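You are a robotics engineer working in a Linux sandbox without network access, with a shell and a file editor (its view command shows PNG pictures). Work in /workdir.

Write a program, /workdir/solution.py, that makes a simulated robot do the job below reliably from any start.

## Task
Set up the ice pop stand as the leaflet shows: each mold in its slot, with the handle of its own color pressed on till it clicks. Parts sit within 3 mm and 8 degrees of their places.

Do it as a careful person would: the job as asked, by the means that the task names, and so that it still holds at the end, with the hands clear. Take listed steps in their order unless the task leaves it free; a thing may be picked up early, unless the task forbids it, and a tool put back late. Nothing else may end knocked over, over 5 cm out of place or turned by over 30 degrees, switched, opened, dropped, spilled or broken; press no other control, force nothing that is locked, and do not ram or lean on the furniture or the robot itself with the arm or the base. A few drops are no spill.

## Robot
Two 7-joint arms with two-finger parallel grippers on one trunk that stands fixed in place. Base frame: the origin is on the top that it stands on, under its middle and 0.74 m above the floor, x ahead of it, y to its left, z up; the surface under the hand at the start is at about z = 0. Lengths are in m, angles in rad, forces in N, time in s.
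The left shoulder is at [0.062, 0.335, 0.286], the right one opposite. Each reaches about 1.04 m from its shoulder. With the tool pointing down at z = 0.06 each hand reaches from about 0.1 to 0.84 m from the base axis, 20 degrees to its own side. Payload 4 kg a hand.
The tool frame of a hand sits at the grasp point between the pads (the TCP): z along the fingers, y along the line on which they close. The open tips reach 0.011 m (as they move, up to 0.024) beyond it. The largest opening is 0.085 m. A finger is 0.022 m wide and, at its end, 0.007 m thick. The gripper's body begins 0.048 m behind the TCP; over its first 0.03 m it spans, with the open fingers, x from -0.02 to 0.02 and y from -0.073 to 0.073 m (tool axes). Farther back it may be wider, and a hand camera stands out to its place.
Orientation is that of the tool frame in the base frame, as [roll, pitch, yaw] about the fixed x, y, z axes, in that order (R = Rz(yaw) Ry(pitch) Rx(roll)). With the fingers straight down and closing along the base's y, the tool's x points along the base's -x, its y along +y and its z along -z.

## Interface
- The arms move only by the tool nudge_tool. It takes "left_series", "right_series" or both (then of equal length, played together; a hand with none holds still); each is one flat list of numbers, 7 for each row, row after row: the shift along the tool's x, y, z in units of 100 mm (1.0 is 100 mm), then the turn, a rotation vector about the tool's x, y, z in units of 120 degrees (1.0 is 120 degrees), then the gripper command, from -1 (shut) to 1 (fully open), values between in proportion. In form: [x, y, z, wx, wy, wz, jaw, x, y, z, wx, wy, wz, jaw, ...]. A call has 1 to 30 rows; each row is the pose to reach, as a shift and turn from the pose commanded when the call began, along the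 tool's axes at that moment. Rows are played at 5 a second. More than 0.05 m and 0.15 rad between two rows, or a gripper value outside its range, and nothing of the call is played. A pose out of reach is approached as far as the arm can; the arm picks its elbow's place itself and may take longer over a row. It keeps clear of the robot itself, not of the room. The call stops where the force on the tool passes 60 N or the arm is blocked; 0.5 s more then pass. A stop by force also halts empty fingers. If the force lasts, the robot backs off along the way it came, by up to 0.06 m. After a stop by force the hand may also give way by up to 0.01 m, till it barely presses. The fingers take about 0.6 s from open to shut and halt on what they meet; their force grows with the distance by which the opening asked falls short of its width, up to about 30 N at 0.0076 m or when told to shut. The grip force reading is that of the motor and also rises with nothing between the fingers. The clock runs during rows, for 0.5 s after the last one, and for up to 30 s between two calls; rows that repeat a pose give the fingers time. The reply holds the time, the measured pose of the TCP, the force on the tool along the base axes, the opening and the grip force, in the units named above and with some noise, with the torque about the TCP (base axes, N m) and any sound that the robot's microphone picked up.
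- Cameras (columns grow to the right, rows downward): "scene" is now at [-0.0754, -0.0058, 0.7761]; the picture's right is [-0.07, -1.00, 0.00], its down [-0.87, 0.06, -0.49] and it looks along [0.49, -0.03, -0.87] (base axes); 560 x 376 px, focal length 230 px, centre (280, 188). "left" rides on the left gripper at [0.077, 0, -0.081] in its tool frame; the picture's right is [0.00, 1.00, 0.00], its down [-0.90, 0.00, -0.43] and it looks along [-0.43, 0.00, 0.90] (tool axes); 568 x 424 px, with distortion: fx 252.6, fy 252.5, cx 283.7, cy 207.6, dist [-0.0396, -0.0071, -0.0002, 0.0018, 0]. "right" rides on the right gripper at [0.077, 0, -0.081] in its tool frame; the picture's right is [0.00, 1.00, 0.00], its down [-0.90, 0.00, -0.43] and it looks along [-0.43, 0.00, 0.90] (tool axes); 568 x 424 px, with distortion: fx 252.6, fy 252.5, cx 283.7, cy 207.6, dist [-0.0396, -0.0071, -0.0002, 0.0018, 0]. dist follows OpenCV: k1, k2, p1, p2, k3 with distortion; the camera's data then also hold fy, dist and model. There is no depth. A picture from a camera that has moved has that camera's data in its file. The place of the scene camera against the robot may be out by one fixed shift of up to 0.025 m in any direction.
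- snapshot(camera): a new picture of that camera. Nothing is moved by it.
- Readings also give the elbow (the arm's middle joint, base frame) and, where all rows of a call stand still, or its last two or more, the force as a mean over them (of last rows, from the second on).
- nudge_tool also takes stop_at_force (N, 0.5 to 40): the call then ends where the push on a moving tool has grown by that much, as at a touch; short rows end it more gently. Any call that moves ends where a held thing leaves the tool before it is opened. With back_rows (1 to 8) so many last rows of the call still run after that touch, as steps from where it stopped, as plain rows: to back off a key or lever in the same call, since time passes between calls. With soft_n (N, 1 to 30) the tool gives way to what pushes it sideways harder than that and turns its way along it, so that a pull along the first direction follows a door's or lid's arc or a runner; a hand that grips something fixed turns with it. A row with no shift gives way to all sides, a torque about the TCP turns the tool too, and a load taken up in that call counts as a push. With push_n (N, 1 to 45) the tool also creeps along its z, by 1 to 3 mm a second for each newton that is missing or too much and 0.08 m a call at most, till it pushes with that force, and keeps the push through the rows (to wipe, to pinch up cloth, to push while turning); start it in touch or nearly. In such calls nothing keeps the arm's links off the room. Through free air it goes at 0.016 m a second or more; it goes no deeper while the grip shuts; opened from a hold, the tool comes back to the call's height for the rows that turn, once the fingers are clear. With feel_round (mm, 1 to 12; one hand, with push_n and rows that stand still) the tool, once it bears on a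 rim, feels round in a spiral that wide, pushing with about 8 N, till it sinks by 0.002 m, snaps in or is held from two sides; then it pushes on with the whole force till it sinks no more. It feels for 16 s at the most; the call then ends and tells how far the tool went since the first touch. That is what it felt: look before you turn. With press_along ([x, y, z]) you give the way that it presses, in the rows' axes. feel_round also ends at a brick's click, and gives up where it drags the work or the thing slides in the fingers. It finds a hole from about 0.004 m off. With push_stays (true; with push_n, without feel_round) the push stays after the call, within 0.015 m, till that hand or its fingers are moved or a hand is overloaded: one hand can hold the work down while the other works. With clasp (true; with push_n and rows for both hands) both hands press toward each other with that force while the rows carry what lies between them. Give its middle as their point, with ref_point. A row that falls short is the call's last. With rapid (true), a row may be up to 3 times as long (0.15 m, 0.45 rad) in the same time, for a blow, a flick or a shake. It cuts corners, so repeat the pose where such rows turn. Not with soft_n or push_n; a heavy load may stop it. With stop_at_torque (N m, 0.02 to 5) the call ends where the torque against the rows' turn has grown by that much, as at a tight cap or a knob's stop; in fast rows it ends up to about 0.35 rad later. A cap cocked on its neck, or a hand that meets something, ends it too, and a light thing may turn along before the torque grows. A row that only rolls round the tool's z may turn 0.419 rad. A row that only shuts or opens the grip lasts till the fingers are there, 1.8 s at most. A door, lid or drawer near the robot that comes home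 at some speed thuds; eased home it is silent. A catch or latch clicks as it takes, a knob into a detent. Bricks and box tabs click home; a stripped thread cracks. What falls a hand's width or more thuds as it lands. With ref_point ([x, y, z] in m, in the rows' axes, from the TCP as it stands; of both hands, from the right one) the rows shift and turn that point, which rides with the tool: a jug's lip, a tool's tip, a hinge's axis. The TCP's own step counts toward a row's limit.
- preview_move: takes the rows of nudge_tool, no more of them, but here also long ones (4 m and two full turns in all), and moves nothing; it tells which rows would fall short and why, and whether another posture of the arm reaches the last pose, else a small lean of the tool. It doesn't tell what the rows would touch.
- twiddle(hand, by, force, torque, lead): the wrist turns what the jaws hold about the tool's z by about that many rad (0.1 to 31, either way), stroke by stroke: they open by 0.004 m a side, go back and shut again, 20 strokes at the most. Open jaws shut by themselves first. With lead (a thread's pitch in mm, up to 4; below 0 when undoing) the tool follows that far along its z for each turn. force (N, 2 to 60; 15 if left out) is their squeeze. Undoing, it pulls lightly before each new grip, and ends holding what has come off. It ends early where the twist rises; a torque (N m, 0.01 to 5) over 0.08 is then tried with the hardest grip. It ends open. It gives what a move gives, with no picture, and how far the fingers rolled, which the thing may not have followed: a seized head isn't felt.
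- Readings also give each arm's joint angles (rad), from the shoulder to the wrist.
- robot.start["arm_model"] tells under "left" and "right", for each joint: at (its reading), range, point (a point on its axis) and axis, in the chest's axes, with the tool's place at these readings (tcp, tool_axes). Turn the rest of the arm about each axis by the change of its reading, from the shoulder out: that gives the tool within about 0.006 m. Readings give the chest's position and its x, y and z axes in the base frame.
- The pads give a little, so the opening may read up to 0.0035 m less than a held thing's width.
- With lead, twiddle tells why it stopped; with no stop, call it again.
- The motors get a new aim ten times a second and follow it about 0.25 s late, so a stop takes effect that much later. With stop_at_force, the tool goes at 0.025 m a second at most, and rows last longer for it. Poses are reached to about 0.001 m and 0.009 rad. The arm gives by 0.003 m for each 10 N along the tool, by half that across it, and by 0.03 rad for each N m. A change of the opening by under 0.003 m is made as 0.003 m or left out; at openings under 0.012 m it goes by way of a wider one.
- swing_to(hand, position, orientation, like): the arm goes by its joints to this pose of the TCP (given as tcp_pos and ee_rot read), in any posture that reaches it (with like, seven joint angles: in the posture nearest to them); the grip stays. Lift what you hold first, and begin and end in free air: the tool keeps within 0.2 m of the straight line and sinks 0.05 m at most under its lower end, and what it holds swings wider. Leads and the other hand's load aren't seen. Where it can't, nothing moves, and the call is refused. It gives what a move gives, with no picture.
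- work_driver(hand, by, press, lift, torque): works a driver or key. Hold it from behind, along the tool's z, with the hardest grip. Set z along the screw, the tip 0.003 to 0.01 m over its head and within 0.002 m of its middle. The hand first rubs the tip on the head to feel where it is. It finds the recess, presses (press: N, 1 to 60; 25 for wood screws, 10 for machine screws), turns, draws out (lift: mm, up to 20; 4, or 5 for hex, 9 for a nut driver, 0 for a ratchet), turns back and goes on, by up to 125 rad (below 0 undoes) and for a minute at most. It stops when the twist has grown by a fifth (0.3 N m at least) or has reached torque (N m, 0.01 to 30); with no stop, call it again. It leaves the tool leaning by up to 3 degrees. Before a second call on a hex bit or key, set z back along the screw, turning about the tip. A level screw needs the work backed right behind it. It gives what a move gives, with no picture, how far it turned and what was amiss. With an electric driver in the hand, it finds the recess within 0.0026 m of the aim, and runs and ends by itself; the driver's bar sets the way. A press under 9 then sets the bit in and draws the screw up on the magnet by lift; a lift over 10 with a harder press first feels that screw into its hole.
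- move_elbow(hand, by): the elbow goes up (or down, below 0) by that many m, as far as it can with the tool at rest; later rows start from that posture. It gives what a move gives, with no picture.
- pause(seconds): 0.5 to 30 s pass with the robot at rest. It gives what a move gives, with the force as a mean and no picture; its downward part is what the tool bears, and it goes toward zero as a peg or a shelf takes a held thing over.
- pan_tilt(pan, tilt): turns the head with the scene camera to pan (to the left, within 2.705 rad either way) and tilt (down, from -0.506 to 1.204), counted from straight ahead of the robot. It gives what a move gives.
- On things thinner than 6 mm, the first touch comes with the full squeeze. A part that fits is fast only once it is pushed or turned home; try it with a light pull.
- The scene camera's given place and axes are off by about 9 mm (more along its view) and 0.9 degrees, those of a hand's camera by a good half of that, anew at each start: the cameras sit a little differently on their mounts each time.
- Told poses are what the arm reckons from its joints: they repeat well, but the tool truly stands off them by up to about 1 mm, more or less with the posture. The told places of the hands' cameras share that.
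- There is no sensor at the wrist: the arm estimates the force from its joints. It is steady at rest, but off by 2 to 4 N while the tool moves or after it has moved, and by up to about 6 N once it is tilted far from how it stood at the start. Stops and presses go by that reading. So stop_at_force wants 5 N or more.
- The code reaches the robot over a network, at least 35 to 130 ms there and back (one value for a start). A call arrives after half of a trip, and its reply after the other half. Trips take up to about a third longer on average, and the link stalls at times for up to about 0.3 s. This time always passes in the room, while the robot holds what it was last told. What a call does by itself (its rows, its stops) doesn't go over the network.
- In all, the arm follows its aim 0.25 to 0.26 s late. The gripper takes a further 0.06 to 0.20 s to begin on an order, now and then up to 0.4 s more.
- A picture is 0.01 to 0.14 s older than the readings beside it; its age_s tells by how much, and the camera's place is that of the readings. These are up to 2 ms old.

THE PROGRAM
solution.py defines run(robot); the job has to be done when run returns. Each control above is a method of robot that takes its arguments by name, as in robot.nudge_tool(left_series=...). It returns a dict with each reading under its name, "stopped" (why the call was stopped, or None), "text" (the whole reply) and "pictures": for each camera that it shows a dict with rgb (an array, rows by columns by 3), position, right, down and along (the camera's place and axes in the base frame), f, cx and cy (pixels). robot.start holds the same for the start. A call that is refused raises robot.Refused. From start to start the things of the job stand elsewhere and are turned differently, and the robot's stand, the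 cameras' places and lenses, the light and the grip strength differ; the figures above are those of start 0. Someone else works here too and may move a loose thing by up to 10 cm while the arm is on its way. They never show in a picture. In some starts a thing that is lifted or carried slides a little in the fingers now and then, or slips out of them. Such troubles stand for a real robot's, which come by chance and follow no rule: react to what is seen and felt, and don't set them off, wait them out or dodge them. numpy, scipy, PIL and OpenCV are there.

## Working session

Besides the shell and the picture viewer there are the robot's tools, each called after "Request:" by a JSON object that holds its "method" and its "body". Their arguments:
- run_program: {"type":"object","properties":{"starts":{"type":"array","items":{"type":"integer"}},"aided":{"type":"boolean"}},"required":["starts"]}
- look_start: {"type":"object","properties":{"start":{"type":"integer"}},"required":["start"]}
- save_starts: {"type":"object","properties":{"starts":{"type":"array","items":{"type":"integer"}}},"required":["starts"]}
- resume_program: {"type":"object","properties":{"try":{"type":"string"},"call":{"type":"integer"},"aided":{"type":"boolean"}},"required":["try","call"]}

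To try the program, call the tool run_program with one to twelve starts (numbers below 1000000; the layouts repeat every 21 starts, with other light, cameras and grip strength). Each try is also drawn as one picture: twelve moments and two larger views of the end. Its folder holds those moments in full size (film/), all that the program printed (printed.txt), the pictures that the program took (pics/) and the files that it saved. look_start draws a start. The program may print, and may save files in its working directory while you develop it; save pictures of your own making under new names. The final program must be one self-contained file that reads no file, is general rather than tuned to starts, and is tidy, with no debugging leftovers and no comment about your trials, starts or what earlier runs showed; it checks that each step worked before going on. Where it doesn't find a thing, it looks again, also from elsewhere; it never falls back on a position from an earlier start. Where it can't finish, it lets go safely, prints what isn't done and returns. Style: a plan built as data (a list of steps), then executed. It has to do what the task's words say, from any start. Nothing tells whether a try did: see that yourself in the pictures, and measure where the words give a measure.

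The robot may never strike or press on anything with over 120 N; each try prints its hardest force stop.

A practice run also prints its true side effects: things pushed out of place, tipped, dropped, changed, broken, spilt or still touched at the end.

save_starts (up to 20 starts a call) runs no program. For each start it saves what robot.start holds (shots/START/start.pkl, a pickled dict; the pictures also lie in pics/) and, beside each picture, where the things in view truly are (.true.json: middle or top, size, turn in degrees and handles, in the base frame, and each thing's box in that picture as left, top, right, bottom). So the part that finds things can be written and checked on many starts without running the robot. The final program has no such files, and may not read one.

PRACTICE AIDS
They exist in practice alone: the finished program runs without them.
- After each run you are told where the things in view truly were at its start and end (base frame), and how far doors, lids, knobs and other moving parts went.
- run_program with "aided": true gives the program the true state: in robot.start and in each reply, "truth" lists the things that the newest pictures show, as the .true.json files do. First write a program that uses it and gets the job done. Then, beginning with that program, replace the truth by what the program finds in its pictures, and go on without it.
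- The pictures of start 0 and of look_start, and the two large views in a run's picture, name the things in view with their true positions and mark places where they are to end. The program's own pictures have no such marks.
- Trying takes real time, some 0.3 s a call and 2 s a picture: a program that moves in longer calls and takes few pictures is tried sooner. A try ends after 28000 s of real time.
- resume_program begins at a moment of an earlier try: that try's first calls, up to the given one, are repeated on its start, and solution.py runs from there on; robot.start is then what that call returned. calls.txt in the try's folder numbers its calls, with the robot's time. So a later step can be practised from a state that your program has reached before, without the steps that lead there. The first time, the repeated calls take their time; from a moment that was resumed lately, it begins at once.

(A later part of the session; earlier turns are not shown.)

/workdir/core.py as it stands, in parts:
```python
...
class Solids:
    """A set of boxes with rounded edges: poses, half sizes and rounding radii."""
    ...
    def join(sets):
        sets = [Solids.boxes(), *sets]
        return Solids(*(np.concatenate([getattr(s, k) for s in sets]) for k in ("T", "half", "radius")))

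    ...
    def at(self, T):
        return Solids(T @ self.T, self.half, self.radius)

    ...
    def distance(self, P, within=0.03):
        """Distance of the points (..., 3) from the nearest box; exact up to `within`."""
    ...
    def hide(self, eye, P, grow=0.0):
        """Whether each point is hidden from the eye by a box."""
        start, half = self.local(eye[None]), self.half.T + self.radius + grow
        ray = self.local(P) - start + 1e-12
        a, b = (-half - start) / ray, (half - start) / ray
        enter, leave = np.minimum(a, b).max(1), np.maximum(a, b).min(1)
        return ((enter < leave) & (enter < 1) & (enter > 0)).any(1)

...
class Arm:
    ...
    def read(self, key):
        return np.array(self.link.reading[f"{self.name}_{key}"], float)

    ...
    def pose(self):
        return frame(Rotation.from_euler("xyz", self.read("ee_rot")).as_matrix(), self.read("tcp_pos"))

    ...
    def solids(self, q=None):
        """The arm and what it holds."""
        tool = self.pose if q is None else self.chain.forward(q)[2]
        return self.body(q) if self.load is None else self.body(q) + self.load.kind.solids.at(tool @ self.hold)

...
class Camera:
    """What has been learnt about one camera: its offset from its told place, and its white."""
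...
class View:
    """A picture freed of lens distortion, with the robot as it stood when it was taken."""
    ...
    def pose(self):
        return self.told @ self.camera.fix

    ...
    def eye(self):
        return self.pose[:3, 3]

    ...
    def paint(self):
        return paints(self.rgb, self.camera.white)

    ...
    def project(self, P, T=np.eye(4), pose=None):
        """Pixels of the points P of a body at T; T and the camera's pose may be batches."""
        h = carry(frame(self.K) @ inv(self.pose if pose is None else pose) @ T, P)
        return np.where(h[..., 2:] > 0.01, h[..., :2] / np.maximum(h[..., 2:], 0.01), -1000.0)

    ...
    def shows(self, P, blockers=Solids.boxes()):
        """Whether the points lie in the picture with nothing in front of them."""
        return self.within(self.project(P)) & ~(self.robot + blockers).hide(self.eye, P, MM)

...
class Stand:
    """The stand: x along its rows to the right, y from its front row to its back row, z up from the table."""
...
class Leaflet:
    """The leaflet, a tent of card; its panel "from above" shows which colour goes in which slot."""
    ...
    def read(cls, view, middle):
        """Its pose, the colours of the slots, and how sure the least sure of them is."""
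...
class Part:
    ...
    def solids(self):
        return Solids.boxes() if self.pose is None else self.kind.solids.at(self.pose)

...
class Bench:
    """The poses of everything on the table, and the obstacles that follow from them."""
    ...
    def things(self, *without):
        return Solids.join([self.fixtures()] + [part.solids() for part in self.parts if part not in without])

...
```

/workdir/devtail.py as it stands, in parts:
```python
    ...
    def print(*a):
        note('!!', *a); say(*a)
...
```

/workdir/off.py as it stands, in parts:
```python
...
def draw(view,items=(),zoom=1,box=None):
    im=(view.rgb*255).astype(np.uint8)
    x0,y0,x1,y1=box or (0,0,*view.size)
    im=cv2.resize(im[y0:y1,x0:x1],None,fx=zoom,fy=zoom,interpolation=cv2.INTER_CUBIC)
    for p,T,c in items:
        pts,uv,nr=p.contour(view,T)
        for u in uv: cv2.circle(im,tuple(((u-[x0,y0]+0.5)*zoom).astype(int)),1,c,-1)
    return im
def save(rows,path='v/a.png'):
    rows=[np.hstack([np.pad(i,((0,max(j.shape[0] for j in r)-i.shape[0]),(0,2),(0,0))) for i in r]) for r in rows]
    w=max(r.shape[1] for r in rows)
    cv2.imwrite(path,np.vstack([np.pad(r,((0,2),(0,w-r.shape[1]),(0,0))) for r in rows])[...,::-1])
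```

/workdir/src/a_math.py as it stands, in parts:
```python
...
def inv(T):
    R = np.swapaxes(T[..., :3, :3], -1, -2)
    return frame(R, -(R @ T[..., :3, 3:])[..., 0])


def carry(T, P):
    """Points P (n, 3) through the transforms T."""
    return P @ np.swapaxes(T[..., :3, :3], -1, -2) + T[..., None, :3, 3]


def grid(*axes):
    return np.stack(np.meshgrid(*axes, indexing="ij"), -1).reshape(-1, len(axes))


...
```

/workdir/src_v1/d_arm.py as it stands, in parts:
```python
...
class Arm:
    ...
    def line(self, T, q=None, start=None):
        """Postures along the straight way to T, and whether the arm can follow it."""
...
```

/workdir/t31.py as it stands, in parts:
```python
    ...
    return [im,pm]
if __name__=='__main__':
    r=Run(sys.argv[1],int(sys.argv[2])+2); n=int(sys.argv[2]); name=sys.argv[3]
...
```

```bash
cd /workdir && cat > ds.py <<'EOF'
import glob,pickle
from off import *
FILES=sorted(glob.glob('ds/*.pkl'))
def load(f):
    o=pickle.load(open(f,'rb')); cam=Camera(o['cam'][0]); cam.fix,cam.white=o['cam'][1:]
    v=View(o['picture'],cam,Solids(*o['robot']),o['tools'])
    b=Bench(); b.table,b.stand,b.leaflet=o['table'],o['stand'],o['leaflet']; b.trays=[Solids(*t) for t in o['trays']]
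    for p,s in zip(b.parts,o['slots']): p.slot=s; p.place=o['known'][p.name][0] if p.name in o['known'] else None; p.held=p.name in o['known'] and o['known'][p.name][1]
    return v,b
def silhouette(v,p):
    m=np.zeros(v.rgb.shape[:2],np.uint8)
    for h in p.kind.hulls:
        uv=v.project(h,p.pose)
        if np.abs(uv).max()>=1000: continue
        cv2.fillConvexPoly(m,(cv2.convexHull(uv.astype(np.float32))*16).astype(np.int32),1,shift=4)
    return m
def labels(v,b,colour='orange'):
    """1 the colour, 2 wood, 3 other background, 0 unknown"""
    lab=np.zeros(v.rgb.shape[:2],np.uint8); near=np.zeros_like(lab); own=np.zeros_like(lab)
    for p in b.parts:
        if p.pose is None: continue
        m=silhouette(v,p); near|=m
        if p.colour==colour:
            own|=m
            e=cv2.erode(m,np.ones((3,3),np.uint8)); px=np.argwhere(e)
            if len(px)>1500: px=px[np.random.default_rng(0).permutation(len(px))[:1500]]
            if not len(px): continue
            rays=v.rays(px[:,::-1]); d=np.linalg.norm(p.pose[:3,3]-v.eye)
            ts=d+np.arange(-0.06,0.06,0.002); P=v.eye+rays[:,None]*ts[:,None]
            dist=p.solids().distance(P.reshape(-1,3),0.01).reshape(len(px),-1)
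            first=(dist<0.001).argmax(1); ok=(dist<0.001).any(1)
            Q=P[np.arange(len(px)),first]
            ok&=v.shows(Q,b.things(p,p.twin))
            lab[tuple(px[ok].T)]=1
    near=cv2.dilate(near,np.ones((9,9),np.uint8))>0
    px=grid(np.arange(4,v.size[1]-4,3),np.arange(4,v.size[0]-4,3)); rays=v.rays(px[:,::-1])
    P=v.eye+rays*v.eye[2]/np.maximum(-rays[:,2:],0.01)
    x,y,_=carry(inv(b.table),P).T; on=(np.abs(x)<0.53)&(np.abs(y)<0.36)&(rays[:,2]<-0.1)
    veil=cv2.dilate(v.veil.astype(np.uint8),np.ones((15,15),np.uint8))>0
    on&=~near[tuple(px.T)]&~veil[tuple(px.T)]
    on&=~(Leaflet.BODY.at(b.leaflet)).hide(v.eye,P+0.002*Z,0.0)
    fix=Solids.join([Stand.BODY.at(b.stand)]+list(b.trays)).hide(v.eye,P+0.0005*Z,0.0)
    lab[tuple(px[on&~fix].T)]=2; lab[tuple(px[on&fix].T)]=3
    return lab,cv2.distanceTransform(1-own,cv2.DIST_L2,3)
EOF
cat > t32.py <<'EOF'
from ds import *
import time
t=time.time()
for f in FILES:
    v,b=load(f); lab,d=labels(v,b)
    pickle.dump((lab,np.minimum(d,255).astype(np.uint8)),open(f[:-4]+'.lab','wb'))
print(time.time()-t)
rows=[]
for f in FILES[5::110][:6]:
    v,b=load(f); lab,d=pickle.load(open(f[:-4]+'.lab','rb')); im=draw(v)
    for k,c in ((1,(0,0,255)),(2,(0,255,0)),(3,(255,0,255))): im[lab==k]=c
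    rows.append(im)
save([rows[:3],rows[3:]])
EOF
python3 t32.py
```

```text
121.78482961654663
```

View /workdir/v/a.png

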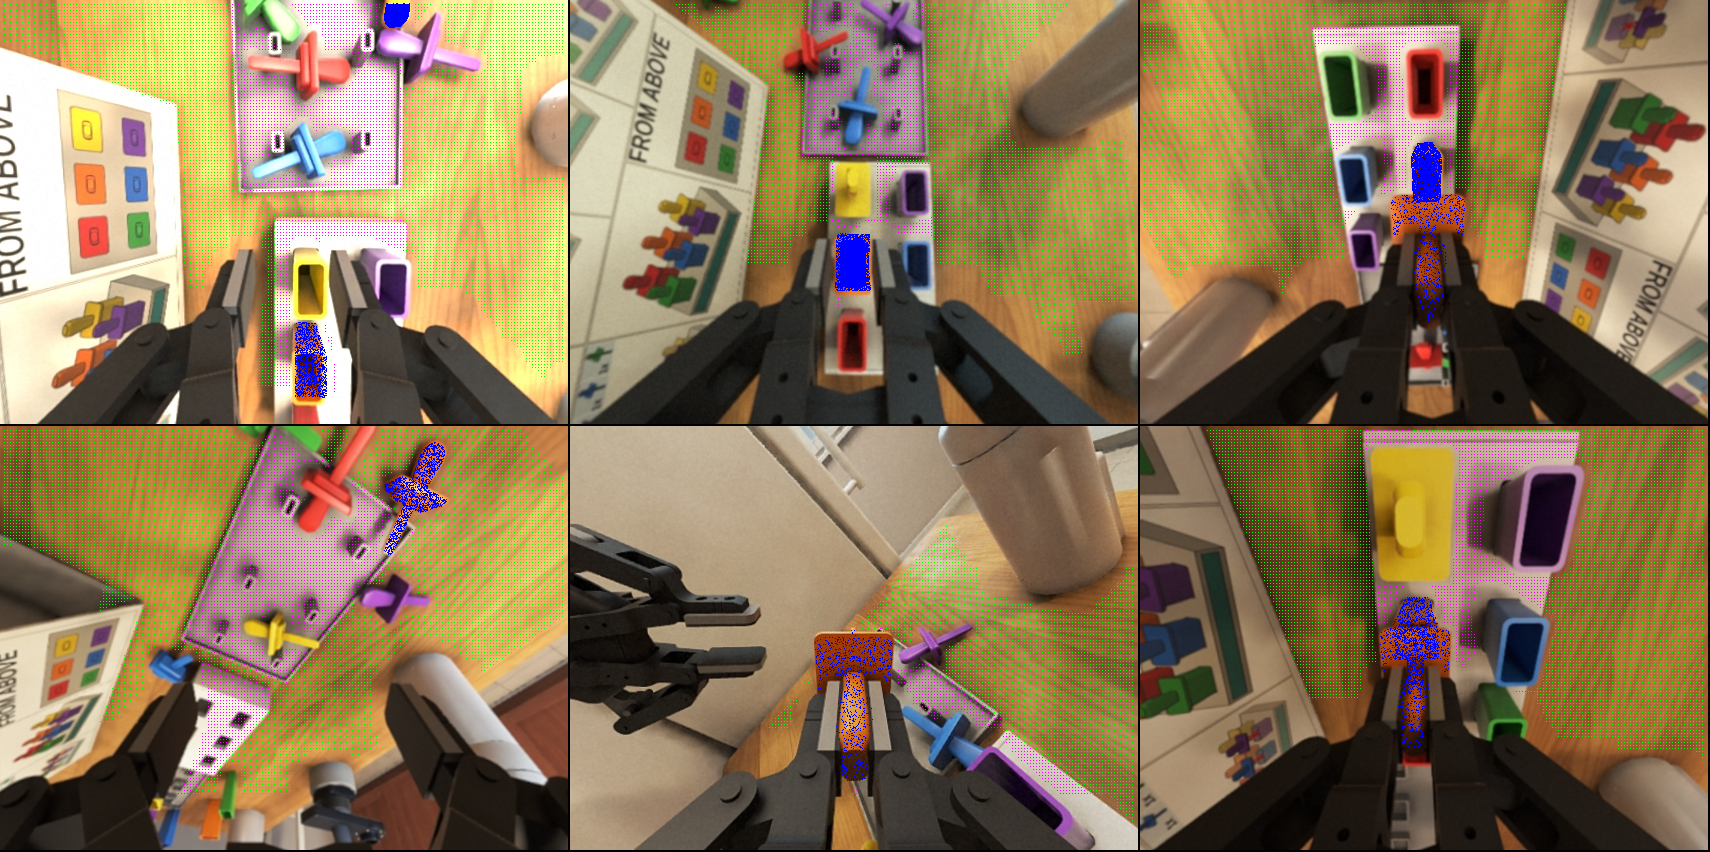

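```bash
cd /workdir && cat > t33.py <<'EOF'
from ds import *
rng=np.random.default_rng(0)
X=[];Yl=[];G=[];OLD=[];D=[]
for i,f in enumerate(FILES):
    v,b=load(f); lab,d=pickle.load(open(f[:-4]+'.lab','rb'))
    raw=cv2.GaussianBlur(v.rgb,(0,0),0.7); w=v.camera.white; rgb=raw*(w.max()/w).astype(np.float32)
    hue,tint,light=np.moveaxis(cv2.cvtColor(rgb,cv2.COLOR_RGB2HSV),-1,0)
    wood=((hue>20)&(hue<48)&(tint>0.3)&(tint<0.68)).astype(np.float32)
    fs=[rgb,raw.max(2,keepdims=True)]
    gm=np.median(rgb[wood>0],0) if wood.sum()>2000 else np.array([.7,.5,.3])
    for s in (12,30):
        fs.append((cv2.GaussianBlur(rgb*wood[...,None],(0,0),s)+0.02*gm)/(cv2.GaussianBlur(wood,(0,0),s)[...,None]+0.02))
    fs.append(np.broadcast_to(gm,rgb.shape)); fs.append(np.broadcast_to(w,rgb.shape))
    F=np.concatenate(fs,2).astype(np.float32)
    for k,m,c in ((1,lab==1,300),(2,(lab==2)&(d<25),150),(2,(lab==2)&(d>=25),250),(3,(lab==3)&(d<25),60),(3,(lab==3)&(d>=25),30)):
        px=np.argwhere(m); px=px[rng.permutation(len(px))[:c]]
        X.append(F[tuple(px.T)]); Yl.append(np.full(len(px),k)); G.append(np.full(len(px),i)); OLD.append(v.paint['orange'][tuple(px.T)]); D.append(d[tuple(px.T)])
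X,Yl,G,OLD,D=map(np.concatenate,(X,Yl,G,OLD,D)); pickle.dump((X,Yl,G,OLD,D),open('px2.pkl','wb'))
for k in (1,2,3): print(k,(Yl==k).sum(),(OLD[Yl==k]>0.5).mean()*100)
EOF
python3 t33.py
cat > t34.py <<'EOF'
import pickle,numpy as np,cv2
X,Y,G,OLD,D=pickle.load(open('px2.pkl','rb'))
def mlp(F,y,wt,H=16,it=2500):
    rng=np.random.default_rng(0); mu,sd=F.mean(0),F.std(0)+1e-6; F=((F-mu)/sd).astype(np.float32)
    P=[rng.normal(size=(F.shape[1],H))*0.4,np.zeros(H),rng.normal(size=H)*0.2,np.zeros(1)]; M=[0*p for p in P]; V=[0*p for p in P]
    for t in range(1,it+1):
        i=rng.integers(len(F),size=1024); h=np.tanh(F[i]@P[0]+P[1]); o=1/(1+np.exp(-(h@P[2]+P[3]))); e=(o-y[i])*wt[i]/1024
        dh=np.outer(e,P[2])*(1-h*h); g=[F[i].T@dh,dh.sum(0),h.T@e,e.sum(keepdims=True)]
        for p,m,v,gg in zip(P,M,V,g):
            m*=.9;m+=.1*gg;v*=.999;v+=.001*gg*gg; p-=0.02*(1-t/it)*m/(1-.9**t)/(np.sqrt(v/(1-.999**t))+1e-8)
    return np.tanh(F@P[0]+P[1])@P[2]+P[3]
def rep(name,s):
    out=[]
    for fp in (0.1,0.3,1):
        th=np.percentile(s[Y==2],100-fp); rec=np.array([(s[(G==g)&(Y==1)]>th).mean() for g in np.unique(G[Y==1])])
        out.append(f'fp{fp}: rec {100*(s[Y==1]>th).mean():.1f} views<.7 {(rec<.7).sum()} fix {100*(s[Y==3]>th).mean():.1f}')
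    print(name,' | '.join(out),flush=True)
if __name__=='__main__':
    L=np.log(X+0.02); y=(Y==1)*1.0; wt=np.where(Y==1,1,4.)
    rep('old',OLD)
    for name,F in (('rgb',L[:,:4]),('rgb+white',L[:,[0,1,2,3,13,14,15]]),('rgb+global',L[:,[0,1,2,3,10,11,12]]),('rgb+l12',L[:,:7]),('rgb+l30',L[:,[0,1,2,3,7,8,9]]),('ratio30',L[:,:3]-L[:,7:10]),('ratio12',L[:,:3]-L[:,4:7]),('all',L)):
        F=np.c_[F,F[:,0]-F[:,1],F[:,1]-F[:,2]]
        rep(name,mlp(F,y,wt))
EOF
python3 t34.py
```

```text
1 193427 84.61073169722944
2 240000 0.014583333333333335
3 50004 0.001999840012798976
old fp0.1: rec 88.7 views<.7 39 fix 0.0 | fp0.3: rec 90.0 views<.7 30 fix 0.0 | fp1: rec 91.0 views<.7 27 fix 0.1
rgb fp0.1: rec 91.9 views<.7 22 fix 0.0 | fp0.3: rec 93.2 views<.7 20 fix 0.1 | fp1: rec 94.4 views<.7 18 fix 0.5
rgb+white fp0.1: rec 94.6 views<.7 15 fix 0.1 | fp0.3: rec 95.9 views<.7 8 fix 0.1 | fp1: rec 97.1 views<.7 3 fix 0.4
rgb+global fp0.1: rec 94.2 views<.7 11 fix 0.1 | fp0.3: rec 95.4 views<.7 8 fix 0.2 | fp1: rec 96.9 views<.7 4 fix 0.5
rgb+l12 fp0.1: rec 95.2 views<.7 11 fix 0.0 | fp0.3: rec 96.6 views<.7 4 fix 0.2 | fp1: rec 97.9 views<.7 1 fix 0.9
rgb+l30 fp0.1: rec 97.1 views<.7 5 fix 0.1 | fp0.3: rec 98.1 views<.7 2 fix 0.3 | fp1: rec 98.9 views<.7 0 fix 1.6
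ratio30 fp0.1: rec 93.4 views<.7 17 fix 0.1 | fp0.3: rec 95.5 views<.7 7 fix 0.3 | fp1: rec 97.3 views<.7 3 fix 1.3
ratio12 fp0.1: rec 91.6 views<.7 21 fix 0.0 | fp0.3: rec 93.1 views<.7 15 fix 0.1 | fp1: rec 94.5 views<.7 10 fix 1.6
all fp0.1: rec 97.6 views<.7 2 fix 0.2 | fp0.3: rec 98.4 views<.7 1 fix 0.5 | fp1: rec 98.9 views<.7 1 fix 2.1
```

```bash
cd /workdir && cat > t35.py <<'EOF'
from t34 import *
from PIL import Image
L=np.log(X+0.02); R=L[:,:3]-L[:,7:10]
hue,tint,light=cv2.cvtColor(X[None,:,:3].copy(),cv2.COLOR_RGB2HSV)[0].T
wh,wt_,wl=cv2.cvtColor(X[None,:,7:10].copy(),cv2.COLOR_RGB2HSV)[0].T
def sc(x,y,xr,yr,t):
    im=np.zeros((420,520,3))
    for k,c in ((1,0),(2,1),(3,2)):
        h=np.histogram2d(y[Y==k],x[Y==k],bins=(420,520),range=(yr,xr))[0][::-1]; im[...,c]=np.clip(np.log1p(h)/3,0,1)**0.6
    im=(im*255).astype(np.uint8); cv2.putText(im,f'{t} x{xr} y{yr}',(3,14),0,0.45,(255,255,255))
    for a in np.linspace(0,1,11): cv2.line(im,(int(a*519),415),(int(a*519),419),(255,255,255)); cv2.line(im,(0,int(a*419)),(4,int(a*419)),(255,255,255))
    return im
ims=[sc(R[:,0],R[:,0]-R[:,1],(-2,1),(-.4,1.1),'lr vs l(r/g)'),sc(R[:,0],R[:,0]-R[:,2],(-2,1),(-1,2),'lr vs l(r/b)'),sc(R[:,0],hue-wh,(-2,1),(-25,25),'lr vs dhue'),
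     sc(R[:,0],tint-wt_,(-2,1),(-.5,.5),'lr vs dtint'),sc(light,X[:,0]-X[:,1],(0,1.2),(0,.6),'light vs r-g'),sc(R[:,0],((X[:,0]-X[:,1])/(X[:,7]-X[:,8])),(-2,1),(0,3),'lr vs (r-g)/W')]
Image.fromarray(np.vstack([np.hstack(ims[:3]),np.hstack(ims[3:])])).save('v/a.png')
EOF
python3 t35.py
```

```text
(no output)
```

View /workdir/v/a.png

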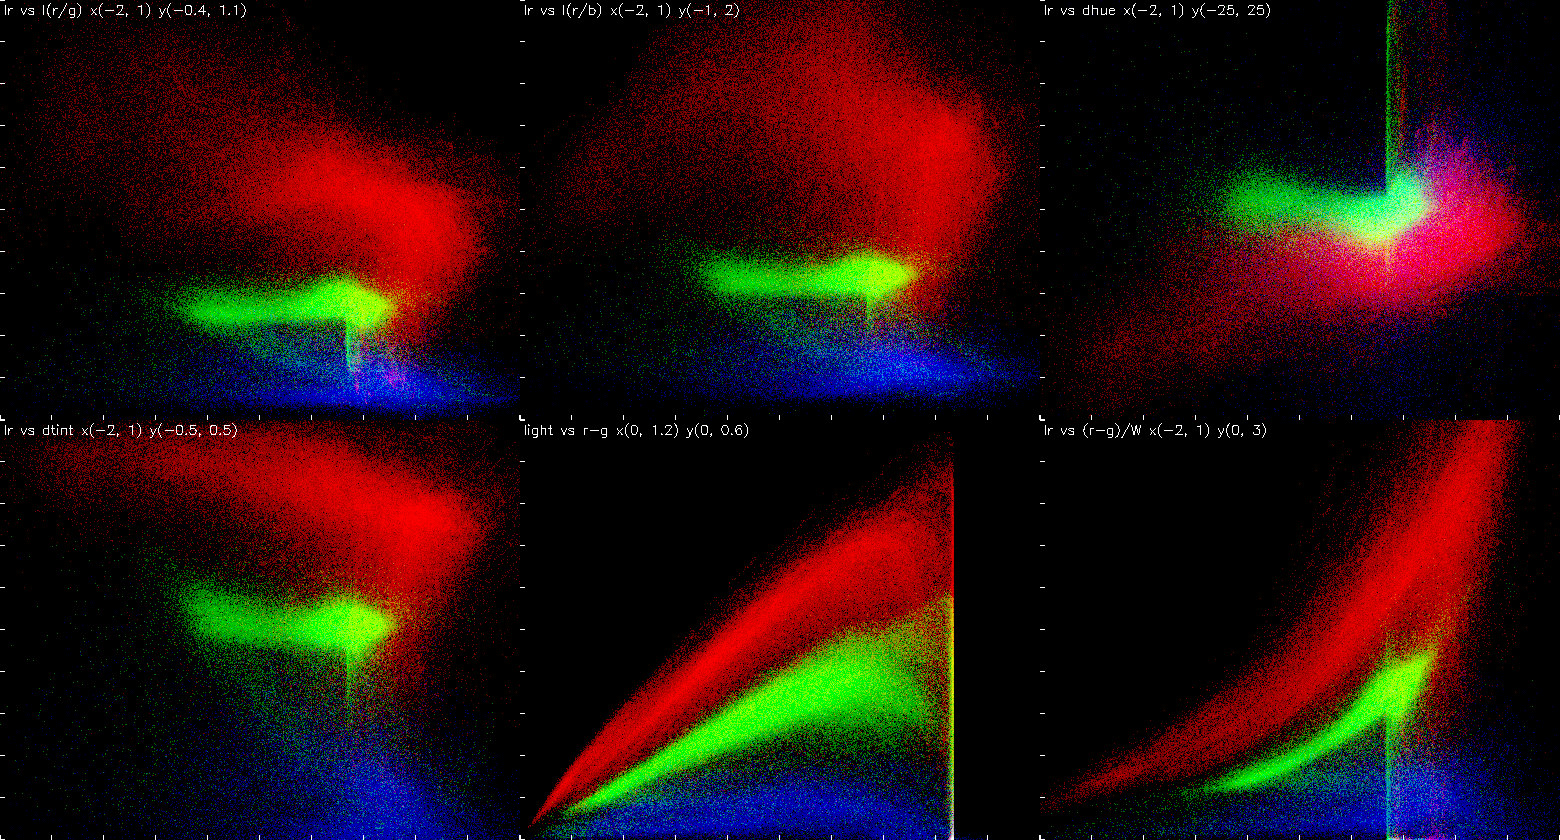

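```bash
cd /workdir && cat > t36.py <<'EOF'
from ds import *
rng=np.random.default_rng(0)
def local(rgb,weight,s):
    small=cv2.resize(np.dstack([rgb*weight[...,None],weight]),None,fx=1/8,fy=1/8,interpolation=cv2.INTER_AREA)
    near=cv2.GaussianBlur(small,(0,0),s/8)+0.05*small.mean((0,1))+1e-12
    return cv2.resize(near[...,:3]/near[...,3:],rgb.shape[1::-1])
VAR=[(25,0),(25,4),(25,8),(40,0),(40,4),(40,8),(60,4),(60,8)]
X=[];Yl=[];G=[];OLD=[];D=[]
for i,f in enumerate(FILES):
    v,b=load(f); lab,d=pickle.load(open(f[:-4]+'.lab','rb'))
    raw=cv2.GaussianBlur(v.rgb,(0,0),0.7); w=v.camera.white; rgb=raw*(w.max()/w).astype(np.float32)
    hue,tint,light=np.moveaxis(cv2.cvtColor(rgb,cv2.COLOR_RGB2HSV),-1,0)
    wood=((hue>22)&(hue<42)&(tint>0.4)&(tint<0.64)).astype(np.float32)
    fs=[rgb,raw.max(2,keepdims=True)]+[local(rgb,wood*light**k,s) for s,k in VAR]
    F=np.concatenate(fs,2).astype(np.float32)
    for k,m,c in ((1,lab==1,300),(2,(lab==2)&(d<25),150),(2,(lab==2)&(d>=25),250),(3,(lab==3)&(d<25),60),(3,(lab==3)&(d>=25),30)):
        px=np.argwhere(m); px=px[rng.permutation(len(px))[:c]]
        X.append(F[tuple(px.T)]); Yl.append(np.full(len(px),k)); G.append(np.full(len(px),i)); OLD.append(v.paint['orange'][tuple(px.T)]); D.append(d[tuple(px.T)])
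X,Yl,G,OLD,D=map(np.concatenate,(X,Yl,G,OLD,D)); pickle.dump((X,Yl,G,OLD,D),open('px3.pkl','wb'))
EOF
python3 t36.py
cat > t37.py <<'EOF'
import pickle,numpy as np,cv2
from scipy.optimize import minimize
np.set_printoptions(precision=3,suppress=True,linewidth=200)
X,Y,G,OLD,D=pickle.load(open('px3.pkl','rb'))
runs=np.array([f.split('_')[1] for f in sorted(__import__('glob').glob('ds/*.pkl'))])
keep=(runs[G]!='start14')&(np.arange(len(G))%3==0); X,Y,G,OLD=X[keep],Y[keep],G[keep],OLD[keep]
hue,tint,light=cv2.cvtColor(X[None,:,:3].copy(),cv2.COLOR_RGB2HSV)[0].T
tint=tint*light/(light+0.02)
VAR=[(25,0),(25,4),(25,8),(40,0),(40,4),(40,8),(60,4),(60,8)]
print('old',(OLD[Y==1]>.5).mean(),(OLD[Y==2]>.5).mean())
for j,var in enumerate(VAR):
    W=X[:,4+3*j:7+3*j]; R=np.log((X[:,:3]+0.02)/(W+0.02))
    def score(p):
        a,b,k,t,h,tt=p
        redder=R[:,0]-R[:,1]
        return np.minimum(np.minimum((h-hue)/8,(hue-11)/8),np.minimum(np.maximum(np.maximum(redder-a,(R[:,0]+k*redder-b))/0.12,(tint-tt)/0.14),(tint-t)/0.2))
    def loss(p):
        s=1/(1+np.exp(-np.clip(score(p)*15,-30,30))); return (1-s[Y==1]).mean()+8*s[Y==2].mean()+2*s[Y==3].mean()
    r=minimize(loss,[0.12,0.2,1,0.4,37,0.74],method='Powell',options=dict(maxfev=500)); s=score(r.x)>0
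    rec=np.array([s[(G==g)&(Y==1)].mean() for g in np.unique(G[Y==1])])
    print(var,r.x,'loss %.4f rec %.3f fp %.4f fix %.4f'%(r.fun,s[Y==1].mean(),s[Y==2].mean(),s[Y==3].mean()),(rec<.7).sum(),flush=True)
EOF
python3 t37.py
```

```text
old 0.85847983014862 0.00010973786367813885
(25, 0) [ 0.163  0.479  1.953  0.377 41.261  0.707] loss 0.1477 rec 0.876 fp 0.0024 fix 0.0000 43
(25, 4) [ 2.708  0.305  2.609 -3.787 49.328  0.703] loss 0.1529 rec 0.859 fp 0.0009 fix 0.0000 54
(25, 8) [  2.708   0.142   1.723 -12.395  50.877   0.702] loss 0.1505 rec 0.861 fp 0.0008 fix 0.0000 48
(40, 0) [  7.158   0.714   4.572 -11.412  70.236   0.704] loss 0.1546 rec 0.869 fp 0.0025 fix 0.0000 44
(40, 4) [ 2.708  0.27   2.325 -3.787 57.421  0.704] loss 0.1422 rec 0.870 fp 0.0010 fix 0.0000 41
(40, 8) [ 2.708  0.154  1.81  -3.787 50.877  0.703] loss 0.1407 rec 0.870 fp 0.0007 fix 0.0000 40
(60, 4) [ 2.708  0.274  2.375 -3.787 64.066  0.705] loss 0.1363 rec 0.875 fp 0.0009 fix 0.0000 36
(60, 8) [ 2.708  0.152  1.738 -3.787 64.488  0.704] loss 0.1322 rec 0.878 fp 0.0006 fix 0.0000 35
```

```bash
cd /workdir && cat > t38.py <<'EOF'
exec(open('t37.py').read().split("for j,var")[0])
j=4; W=X[:,4+3*j:7+3*j]; R=np.log((X[:,:3]+0.02)/(W+0.02)); redder=R[:,0]-R[:,1]
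for k in (1,2):
    m=(Y==k)&((OLD<0.5) if k==1 else True)
    print(k,m.sum())
    for nm,a in (('hue',hue),('tint',tint),('light',light),('redder',redder),('bright',R[:,0]),('Wr',W[:,0]),('Wg',W[:,1])): print('  ',nm,np.percentile(a[m],[0.1,1,10,25,50,75,90,99,99.9]))
EOF
python3 t38.py
```

```text
old 0.85847983014862 0.00010973786367813885
1 8332
   hue [  1.799   6.137  14.338  18.565  20.983  28.726  34.414  41.438 346.223]
   tint [0.033 0.165 0.38  0.476 0.567 0.651 0.71  0.875 0.908]
   light [0.036 0.065 0.156 0.371 0.571 0.852 0.979 1.    1.   ]
   redder [-0.338 -0.242 -0.093 -0.021  0.07   0.209  0.305  1.038  1.198]
   bright [-2.385 -2.072 -1.378 -0.518 -0.15   0.079  0.165  0.27   0.346]
   Wr [0.401 0.452 0.564 0.628 0.715 0.807 0.873 0.964 0.977]
   Wg [0.265 0.316 0.393 0.436 0.501 0.582 0.642 0.731 0.781]
2 72901
   hue [ 20.212  22.726  24.848  26.144  27.5    29.089  31.119  36.4   215.47 ]
   tint [0.039 0.211 0.483 0.527 0.567 0.601 0.624 0.656 0.681]
   light [0.111 0.18  0.34  0.482 0.612 0.726 0.814 0.94  0.998]
   redder [-0.326 -0.217 -0.028 -0.006  0.014  0.038  0.067  0.132  0.171]
   bright [-1.667 -1.189 -0.509 -0.201 -0.064  0.005  0.044  0.122  0.388]
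   Wr [0.384 0.424 0.53  0.591 0.677 0.756 0.819 0.917 0.956]
   Wg [0.26  0.287 0.36  0.406 0.472 0.537 0.595 0.707 0.757]
```

```bash
cd /workdir && cat > t39.py <<'EOF'
exec(open('t37.py').read().split("print('old'")[0])
import t34
t34.Y,t34.G=Y,G
L=np.log(X+0.02); y=(Y==1)*1.0; wt=np.where(Y==1,1,4.)
t34.rep('old',OLD)
for j in (0,3,4,6):
    F=np.c_[L[:,:4],L[:,4+3*j:7+3*j]]; F=np.c_[F,F[:,0]-F[:,1],F[:,1]-F[:,2]]
    t34.rep(str(VAR[j]),t34.mlp(F,y,wt))
j=4; W=X[:,4+3*j:7+3*j]; R=np.log((X[:,:3]+0.02)/(W+0.02)); redder=R[:,0]-R[:,1]
wh,wt_,wl=cv2.cvtColor(W[None].copy(),cv2.COLOR_RGB2HSV)[0].T
dh=(hue-wh+180)%360-180
for nm,F in (('R',np.c_[R[:,0],redder,R[:,1]-R[:,2]]),('dh,dt,R0',np.c_[dh,tint-wt_,R[:,0]]),('dh,t,R0',np.c_[dh,tint,R[:,0]]),('dh,dt,R0,l',np.c_[dh,tint-wt_,R[:,0],light])):
    t34.rep(nm,t34.mlp(F,y,wt))
from PIL import Image
def sc(x,y,xr,yr,t,m):
    im=np.zeros((420,520,3))
    for k,c in ((1,0),(2,1),(3,2)):
        h=np.histogram2d(y[(Y==k)&m],x[(Y==k)&m],bins=(140,130),range=(yr,xr))[0][::-1]; im[...,c]=np.kron(np.clip(np.log1p(h)/4,0,1)**0.6,np.ones((3,4)))
    im=(im*255).astype(np.uint8); cv2.putText(im,f'{t} x{xr} y{yr}',(3,14),0,0.45,(255,255,255))
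    for a in np.linspace(0,1,11): cv2.line(im,(int(a*519),415),(int(a*519),419),(255,255,255)); cv2.line(im,(0,int(a*419)),(4,int(a*419)),(255,255,255))
    return im
ims=[sc(dh,tint-wt_,(-20,20),(-.5,.5),f'dh vs dt {a}..{b}',(R[:,0]>a)&(R[:,0]<b)) for a,b in ((-9,-.8),(-.8,-.3),(-.3,-.05),(-.05,.06),(.06,.13),(.13,9))]
Image.fromarray(np.vstack([np.hstack(ims[:3]),np.hstack(ims[3:])])).save('v/a.png')
EOF
python3 t39.py
```

```text
old fp0.1: rec 90.2 views<.7 19 fix 0.0 | fp0.3: rec 91.2 views<.7 16 fix 0.0 | fp1: rec 92.2 views<.7 13 fix 0.1
(25, 0) fp0.1: rec 96.8 views<.7 2 fix 0.1 | fp0.3: rec 97.8 views<.7 2 fix 0.3 | fp1: rec 98.7 views<.7 0 fix 1.2
(40, 0) fp0.1: rec 97.4 views<.7 1 fix 0.1 | fp0.3: rec 98.4 views<.7 1 fix 0.4 | fp1: rec 99.0 views<.7 0 fix 1.5
(40, 4) fp0.1: rec 96.6 views<.7 4 fix 0.1 | fp0.3: rec 97.8 views<.7 1 fix 0.3 | fp1: rec 98.6 views<.7 0 fix 1.1
(60, 4) fp0.1: rec 97.1 views<.7 2 fix 0.1 | fp0.3: rec 98.1 views<.7 0 fix 0.3 | fp1: rec 98.8 views<.7 0 fix 1.1
R fp0.1: rec 93.1 views<.7 16 fix 0.0 | fp0.3: rec 94.4 views<.7 13 fix 0.1 | fp1: rec 96.4 views<.7 8 fix 0.5
dh,dt,R0 fp0.1: rec 92.2 views<.7 20 fix 0.0 | fp0.3: rec 93.9 views<.7 13 fix 0.1 | fp1: rec 96.0 views<.7 9 fix 0.4
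dh,t,R0 fp0.1: rec 91.9 views<.7 22 fix 0.0 | fp0.3: rec 93.8 views<.7 12 fix 0.1 | fp1: rec 95.9 views<.7 8 fix 0.4
dh,dt,R0,l fp0.1: rec 94.7 views<.7 10 fix 0.0 | fp0.3: rec 96.3 views<.7 4 fix 0.2 | fp1: rec 97.7 views<.7 0 fix 0.7
```

View /workdir/v/a.png

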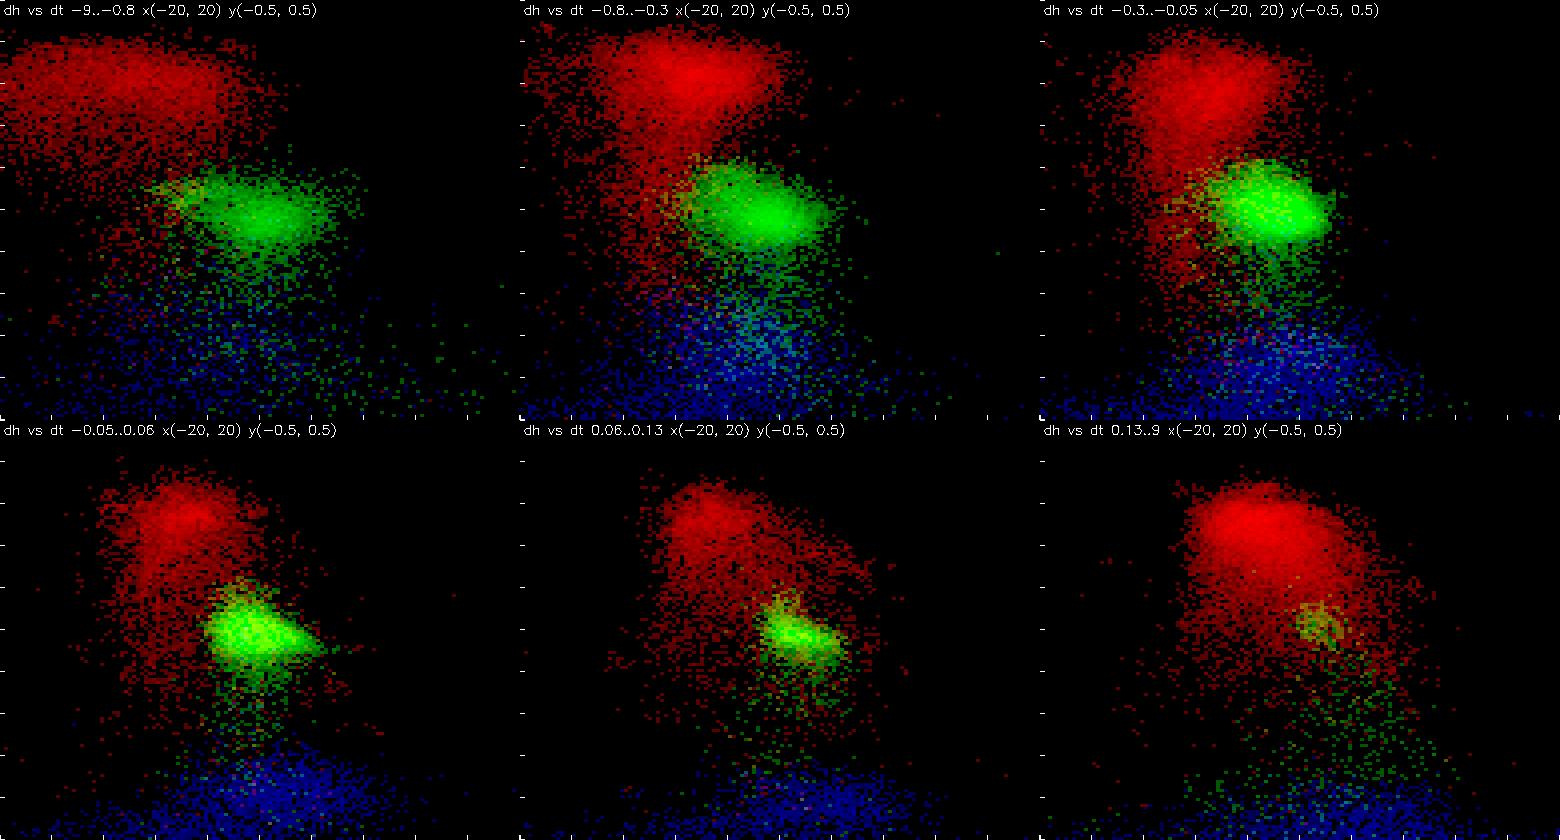

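```bash
cd /workdir && cat > t40.py <<'EOF'
exec(open('t37.py').read().split("print('old'")[0])
for j in (3,4,6):
  W=X[:,4+3*j:7+3*j]
  wh,wt_,wl=cv2.cvtColor(W[None].copy(),cv2.COLOR_RGB2HSV)[0].T
  dh=(hue-wh+180)%360-180; dt=tint-wt_
  for form in (0,1):
    if form==0: br=light-wl
    else: br=np.log((light+.02)/(1.15-light))-np.log((wl+.02)/(1.15-wl))
    br=br/(1 if form==0 else 4)
    def score(p):
        a,a2,h,h2,b,t,top=p
        unlike=np.maximum.reduce([(dt+a2*br-a)/0.12,(-dh+h2*br-h)/6,(br-b)/0.12])
        return np.minimum.reduce([(top-hue)/8,(hue-11)/8,unlike,(tint-t)/0.2])
    def loss(p):
        s=1/(1+np.exp(-np.clip(score(p)*20,-30,30))); return (1-s[Y==1]).mean()+8*s[Y==2].mean()+3*s[Y==3].mean()
    p=np.array([0.12,0.1,5,5,0.12,0.38,38.]); sc=np.array([.02,.1,1,3,.03,.03,1.])
    r=minimize(lambda z:loss(p+z*sc),np.zeros(7),method='BFGS',options=dict(maxiter=40,eps=1e-2)); p=p+r.x*sc; s=score(p)>0
    rec=np.array([s[(G==g)&(Y==1)].mean() for g in np.unique(G[Y==1])])
    print(VAR[j],form,p,'loss %.4f rec %.3f fp %.4f fix %.4f'%(r.fun,s[Y==1].mean(),s[Y==2].mean(),s[Y==3].mean()),(rec<.7).sum(),flush=True)
EOF
python3 t40.py
```

```text
(40, 0) 0 [ 0.116  0.059  5.634 15.55   0.278  0.363 38.422] loss 0.0937 rec 0.924 fp 0.0013 fix 0.0002 22
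(40, 0) 1 [ 0.12  0.1   5.    5.    0.12  0.38 38.  ] loss nan rec 0.957 fp 0.0309 fix 0.0007 2
(40, 4) 0 [ 0.114  0.035  4.35  25.817  0.126  0.378 40.056] loss 0.1084 rec 0.913 fp 0.0016 fix 0.0000 18
(40, 4) 1 [ 0.12  0.1   5.    5.    0.12  0.38 38.  ] loss nan rec 0.933 fp 0.0103 fix 0.0008 15
(60, 4) 0 [ 0.106  0.087  5.109 21.178  0.128  0.374 39.409] loss 0.1040 rec 0.919 fp 0.0019 fix 0.0000 13
(60, 4) 1 [ 0.12  0.1   5.    5.    0.12  0.38 38.  ] loss nan rec 0.944 fp 0.0181 fix 0.0011 5/workdir/t40.py:8: RuntimeWarning: invalid value encountered in log
  else: br=np.log((light+.02)/(1.15-light))-np.log((wl+.02)/(1.15-wl))
```

```bash
cd /workdir && cat > t41.py <<'EOF'
exec(open('t37.py').read().split("print('old'")[0])
import t34
t34.Y,t34.G=Y,G
j=3; W=X[:,4+3*j:7+3*j]
def hs(x,g,c):
    x=np.clip(x,1e-3,1); l=x**g/(1-x/c)
    return (l[:,1]-l[:,2])/np.maximum(l[:,0]-l[:,2],1e-4),1-l[:,2]/l[:,0],l
for g in (1,1.5,2.2):
  for c in (1.03,1.1,1.3,100):
    h,t,l=hs(X[:,:3],g,c); wh,wt,wl=hs(W,g,c)
    d=np.log(np.clip(h,.01,2)/wh)
    ok=(tint>0.36)&(hue>11)&(hue<42)
    t34.rep(f'{g} {c}',np.where(ok,np.where(tint>0.72,9,-d),-9))
EOF
python3 t41.py
```

```text
1 1.03 fp0.1: rec 83.6 views<.7 75 fix 0.0 | fp0.3: rec 89.0 views<.7 16 fix 0.0 | fp1: rec 93.5 views<.7 3 fix 0.0
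1 1.1 fp0.1: rec 90.6 views<.7 18 fix 0.0 | fp0.3: rec 92.9 views<.7 9 fix 0.0 | fp1: rec 94.6 views<.7 6 fix 0.0
1 1.3 fp0.1: rec 91.5 views<.7 27 fix 0.0 | fp0.3: rec 92.5 views<.7 18 fix 0.0 | fp1: rec 93.6 views<.7 14 fix 0.1
1 100 fp0.1: rec 85.2 views<.7 70 fix 0.1 | fp0.3: rec 86.5 views<.7 64 fix 0.2 | fp1: rec 87.5 views<.7 59 fix 0.3
1.5 1.03 fp0.1: rec 85.1 views<.7 56 fix 0.0 | fp0.3: rec 90.4 views<.7 10 fix 0.0 | fp1: rec 94.1 views<.7 2 fix 0.0
1.5 1.1 fp0.1: rec 91.4 views<.7 16 fix 0.0 | fp0.3: rec 93.3 views<.7 10 fix 0.0 | fp1: rec 94.7 views<.7 6 fix 0.0
1.5 1.3 fp0.1: rec 91.1 views<.7 29 fix 0.0 | fp0.3: rec 92.2 views<.7 19 fix 0.0 | fp1: rec 93.3 views<.7 17 fix 0.1
1.5 100 fp0.1: rec 85.7 views<.7 66 fix 0.1 | fp0.3: rec 86.8 views<.7 63 fix 0.1 | fp1: rec 87.9 views<.7 57 fix 0.2
2.2 1.03 fp0.1: rec 87.7 views<.7 29 fix 0.0 | fp0.3: rec 91.8 views<.7 4 fix 0.0 | fp1: rec 94.3 views<.7 2 fix 0.0
2.2 1.1 fp0.1: rec 91.6 views<.7 16 fix 0.0 | fp0.3: rec 92.9 views<.7 12 fix 0.0 | fp1: rec 94.3 views<.7 8 fix 0.0
2.2 1.3 fp0.1: rec 90.0 views<.7 35 fix 0.0 | fp0.3: rec 91.2 views<.7 26 fix 0.0 | fp1: rec 92.5 views<.7 18 fix 0.0
2.2 100 fp0.1: rec 85.6 views<.7 66 fix 0.1 | fp0.3: rec 86.6 views<.7 61 fix 0.1 | fp1: rec 87.9 views<.7 54 fix 0.1
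```

```bash
cd /workdir && cat > t42.py <<'EOF'
exec(open('t37.py').read().split("print('old'")[0])
import glob,os
if not os.path.exists('wh.pkl'): pickle.dump(np.array([pickle.load(open(f,'rb'))['cam'][2] for f in sorted(glob.glob('ds/*.pkl'))]),open('wh.pkl','wb'))
wh=pickle.load(open('wh.pkl','rb'))[G]; gain=wh.max(1,keepdims=True)/wh
def lin(x,g,c): x=np.clip(x,1e-3,1); return x**g/(c-x)
for j in (3,4,6):
 for rawl in (0,1):
  W=X[:,4+3*j:7+3*j]; P=X[:,:3]
  if rawl: W,P=W/gain,P/gain
  def score(p):
    a,a2,h,h2,b,t,top,g,c,k=p
    l,w=lin(P,g,max(c,1.01)),lin(W,g,max(c,1.01))
    if rawl: l,w=l*gain**g,w*gain**g
    hh=lambda l:(l[:,1]-l[:,2])/np.maximum(l[:,0]-l[:,2],1e-4)
    d=-np.log(np.clip(hh(l),.01,2)/np.clip(hh(w),.01,2)); br=np.log(l[:,0]/w[:,0]); dt=np.log(w[:,2]/w[:,0])-np.log((l[:,2]+k*1e-3)/l[:,0])
    unlike=np.maximum.reduce([(dt+a2*br-a)/0.5,(d+h2*br-h)/0.3,(br-b)/0.6])
    return np.minimum.reduce([(top-hue)/8,(hue-11)/8,unlike,(tint-t)/0.2])
  def loss(p):
    s=1/(1+np.exp(-np.clip(score(p)*20,-30,30))); return (1-s[Y==1]).mean()+8*s[Y==2].mean()+3*s[Y==3].mean()
  p=np.array([0.5,0,0.3,0,0.6,0.36,39.,1.5,1.1,1]); sc=np.array([.1,.1,.05,.05,.1,.03,1.,.2,.03,1])
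  r=minimize(lambda z:loss(p+z*sc),np.zeros(10),method='BFGS',options=dict(maxiter=30,eps=1e-2)); p=p+r.x*sc; s=score(p)>0
  rec=np.array([s[(G==g)&(Y==1)].mean() for g in np.unique(G[Y==1])])
  print(VAR[j],rawl,p,'loss %.4f rec %.3f fp %.4f fix %.4f'%(r.fun,s[Y==1].mean(),s[Y==2].mean(),s[Y==3].mean()),(rec<.7).sum(),flush=True)
EOF
python3 t42.py 2>&1 | grep -v Warn
```

```text
(40, 0) 0 [ 0.673 -0.147  0.295 -0.082  1.112  0.361 39.185  1.171  1.165  1.188] loss 0.0751 rec 0.942 fp 0.0013 fix 0.0005 7
(40, 0) 1 [ 0.673 -0.151  0.29  -0.092  1.119  0.362 39.178  1.187  1.168  1.185] loss 0.0747 rec 0.942 fp 0.0012 fix 0.0005 7
(40, 4) 0 [ 0.674 -0.155  0.29  -0.107  0.76   0.367 39.938  1.374  1.077  1.508] loss 0.0809 rec 0.934 fp 0.0013 fix 0.0001 11
(40, 4) 1 [ 0.643 -0.151  0.291 -0.105  0.723  0.363 39.483  1.44   1.114  1.062] loss 0.0824 rec 0.931 fp 0.0010 fix 0.0002 12
(60, 4) 0 [ 0.651 -0.123  0.299 -0.08   0.737  0.363 39.757  1.372  1.105  1.435] loss 0.0759 rec 0.938 fp 0.0010 fix 0.0001 3
(60, 4) 1 [ 0.64  -0.132  0.302 -0.11   0.727  0.364 39.677  1.39   1.111  1.349] loss 0.0754 rec 0.938 fp 0.0010 fix 0.0003 2
```

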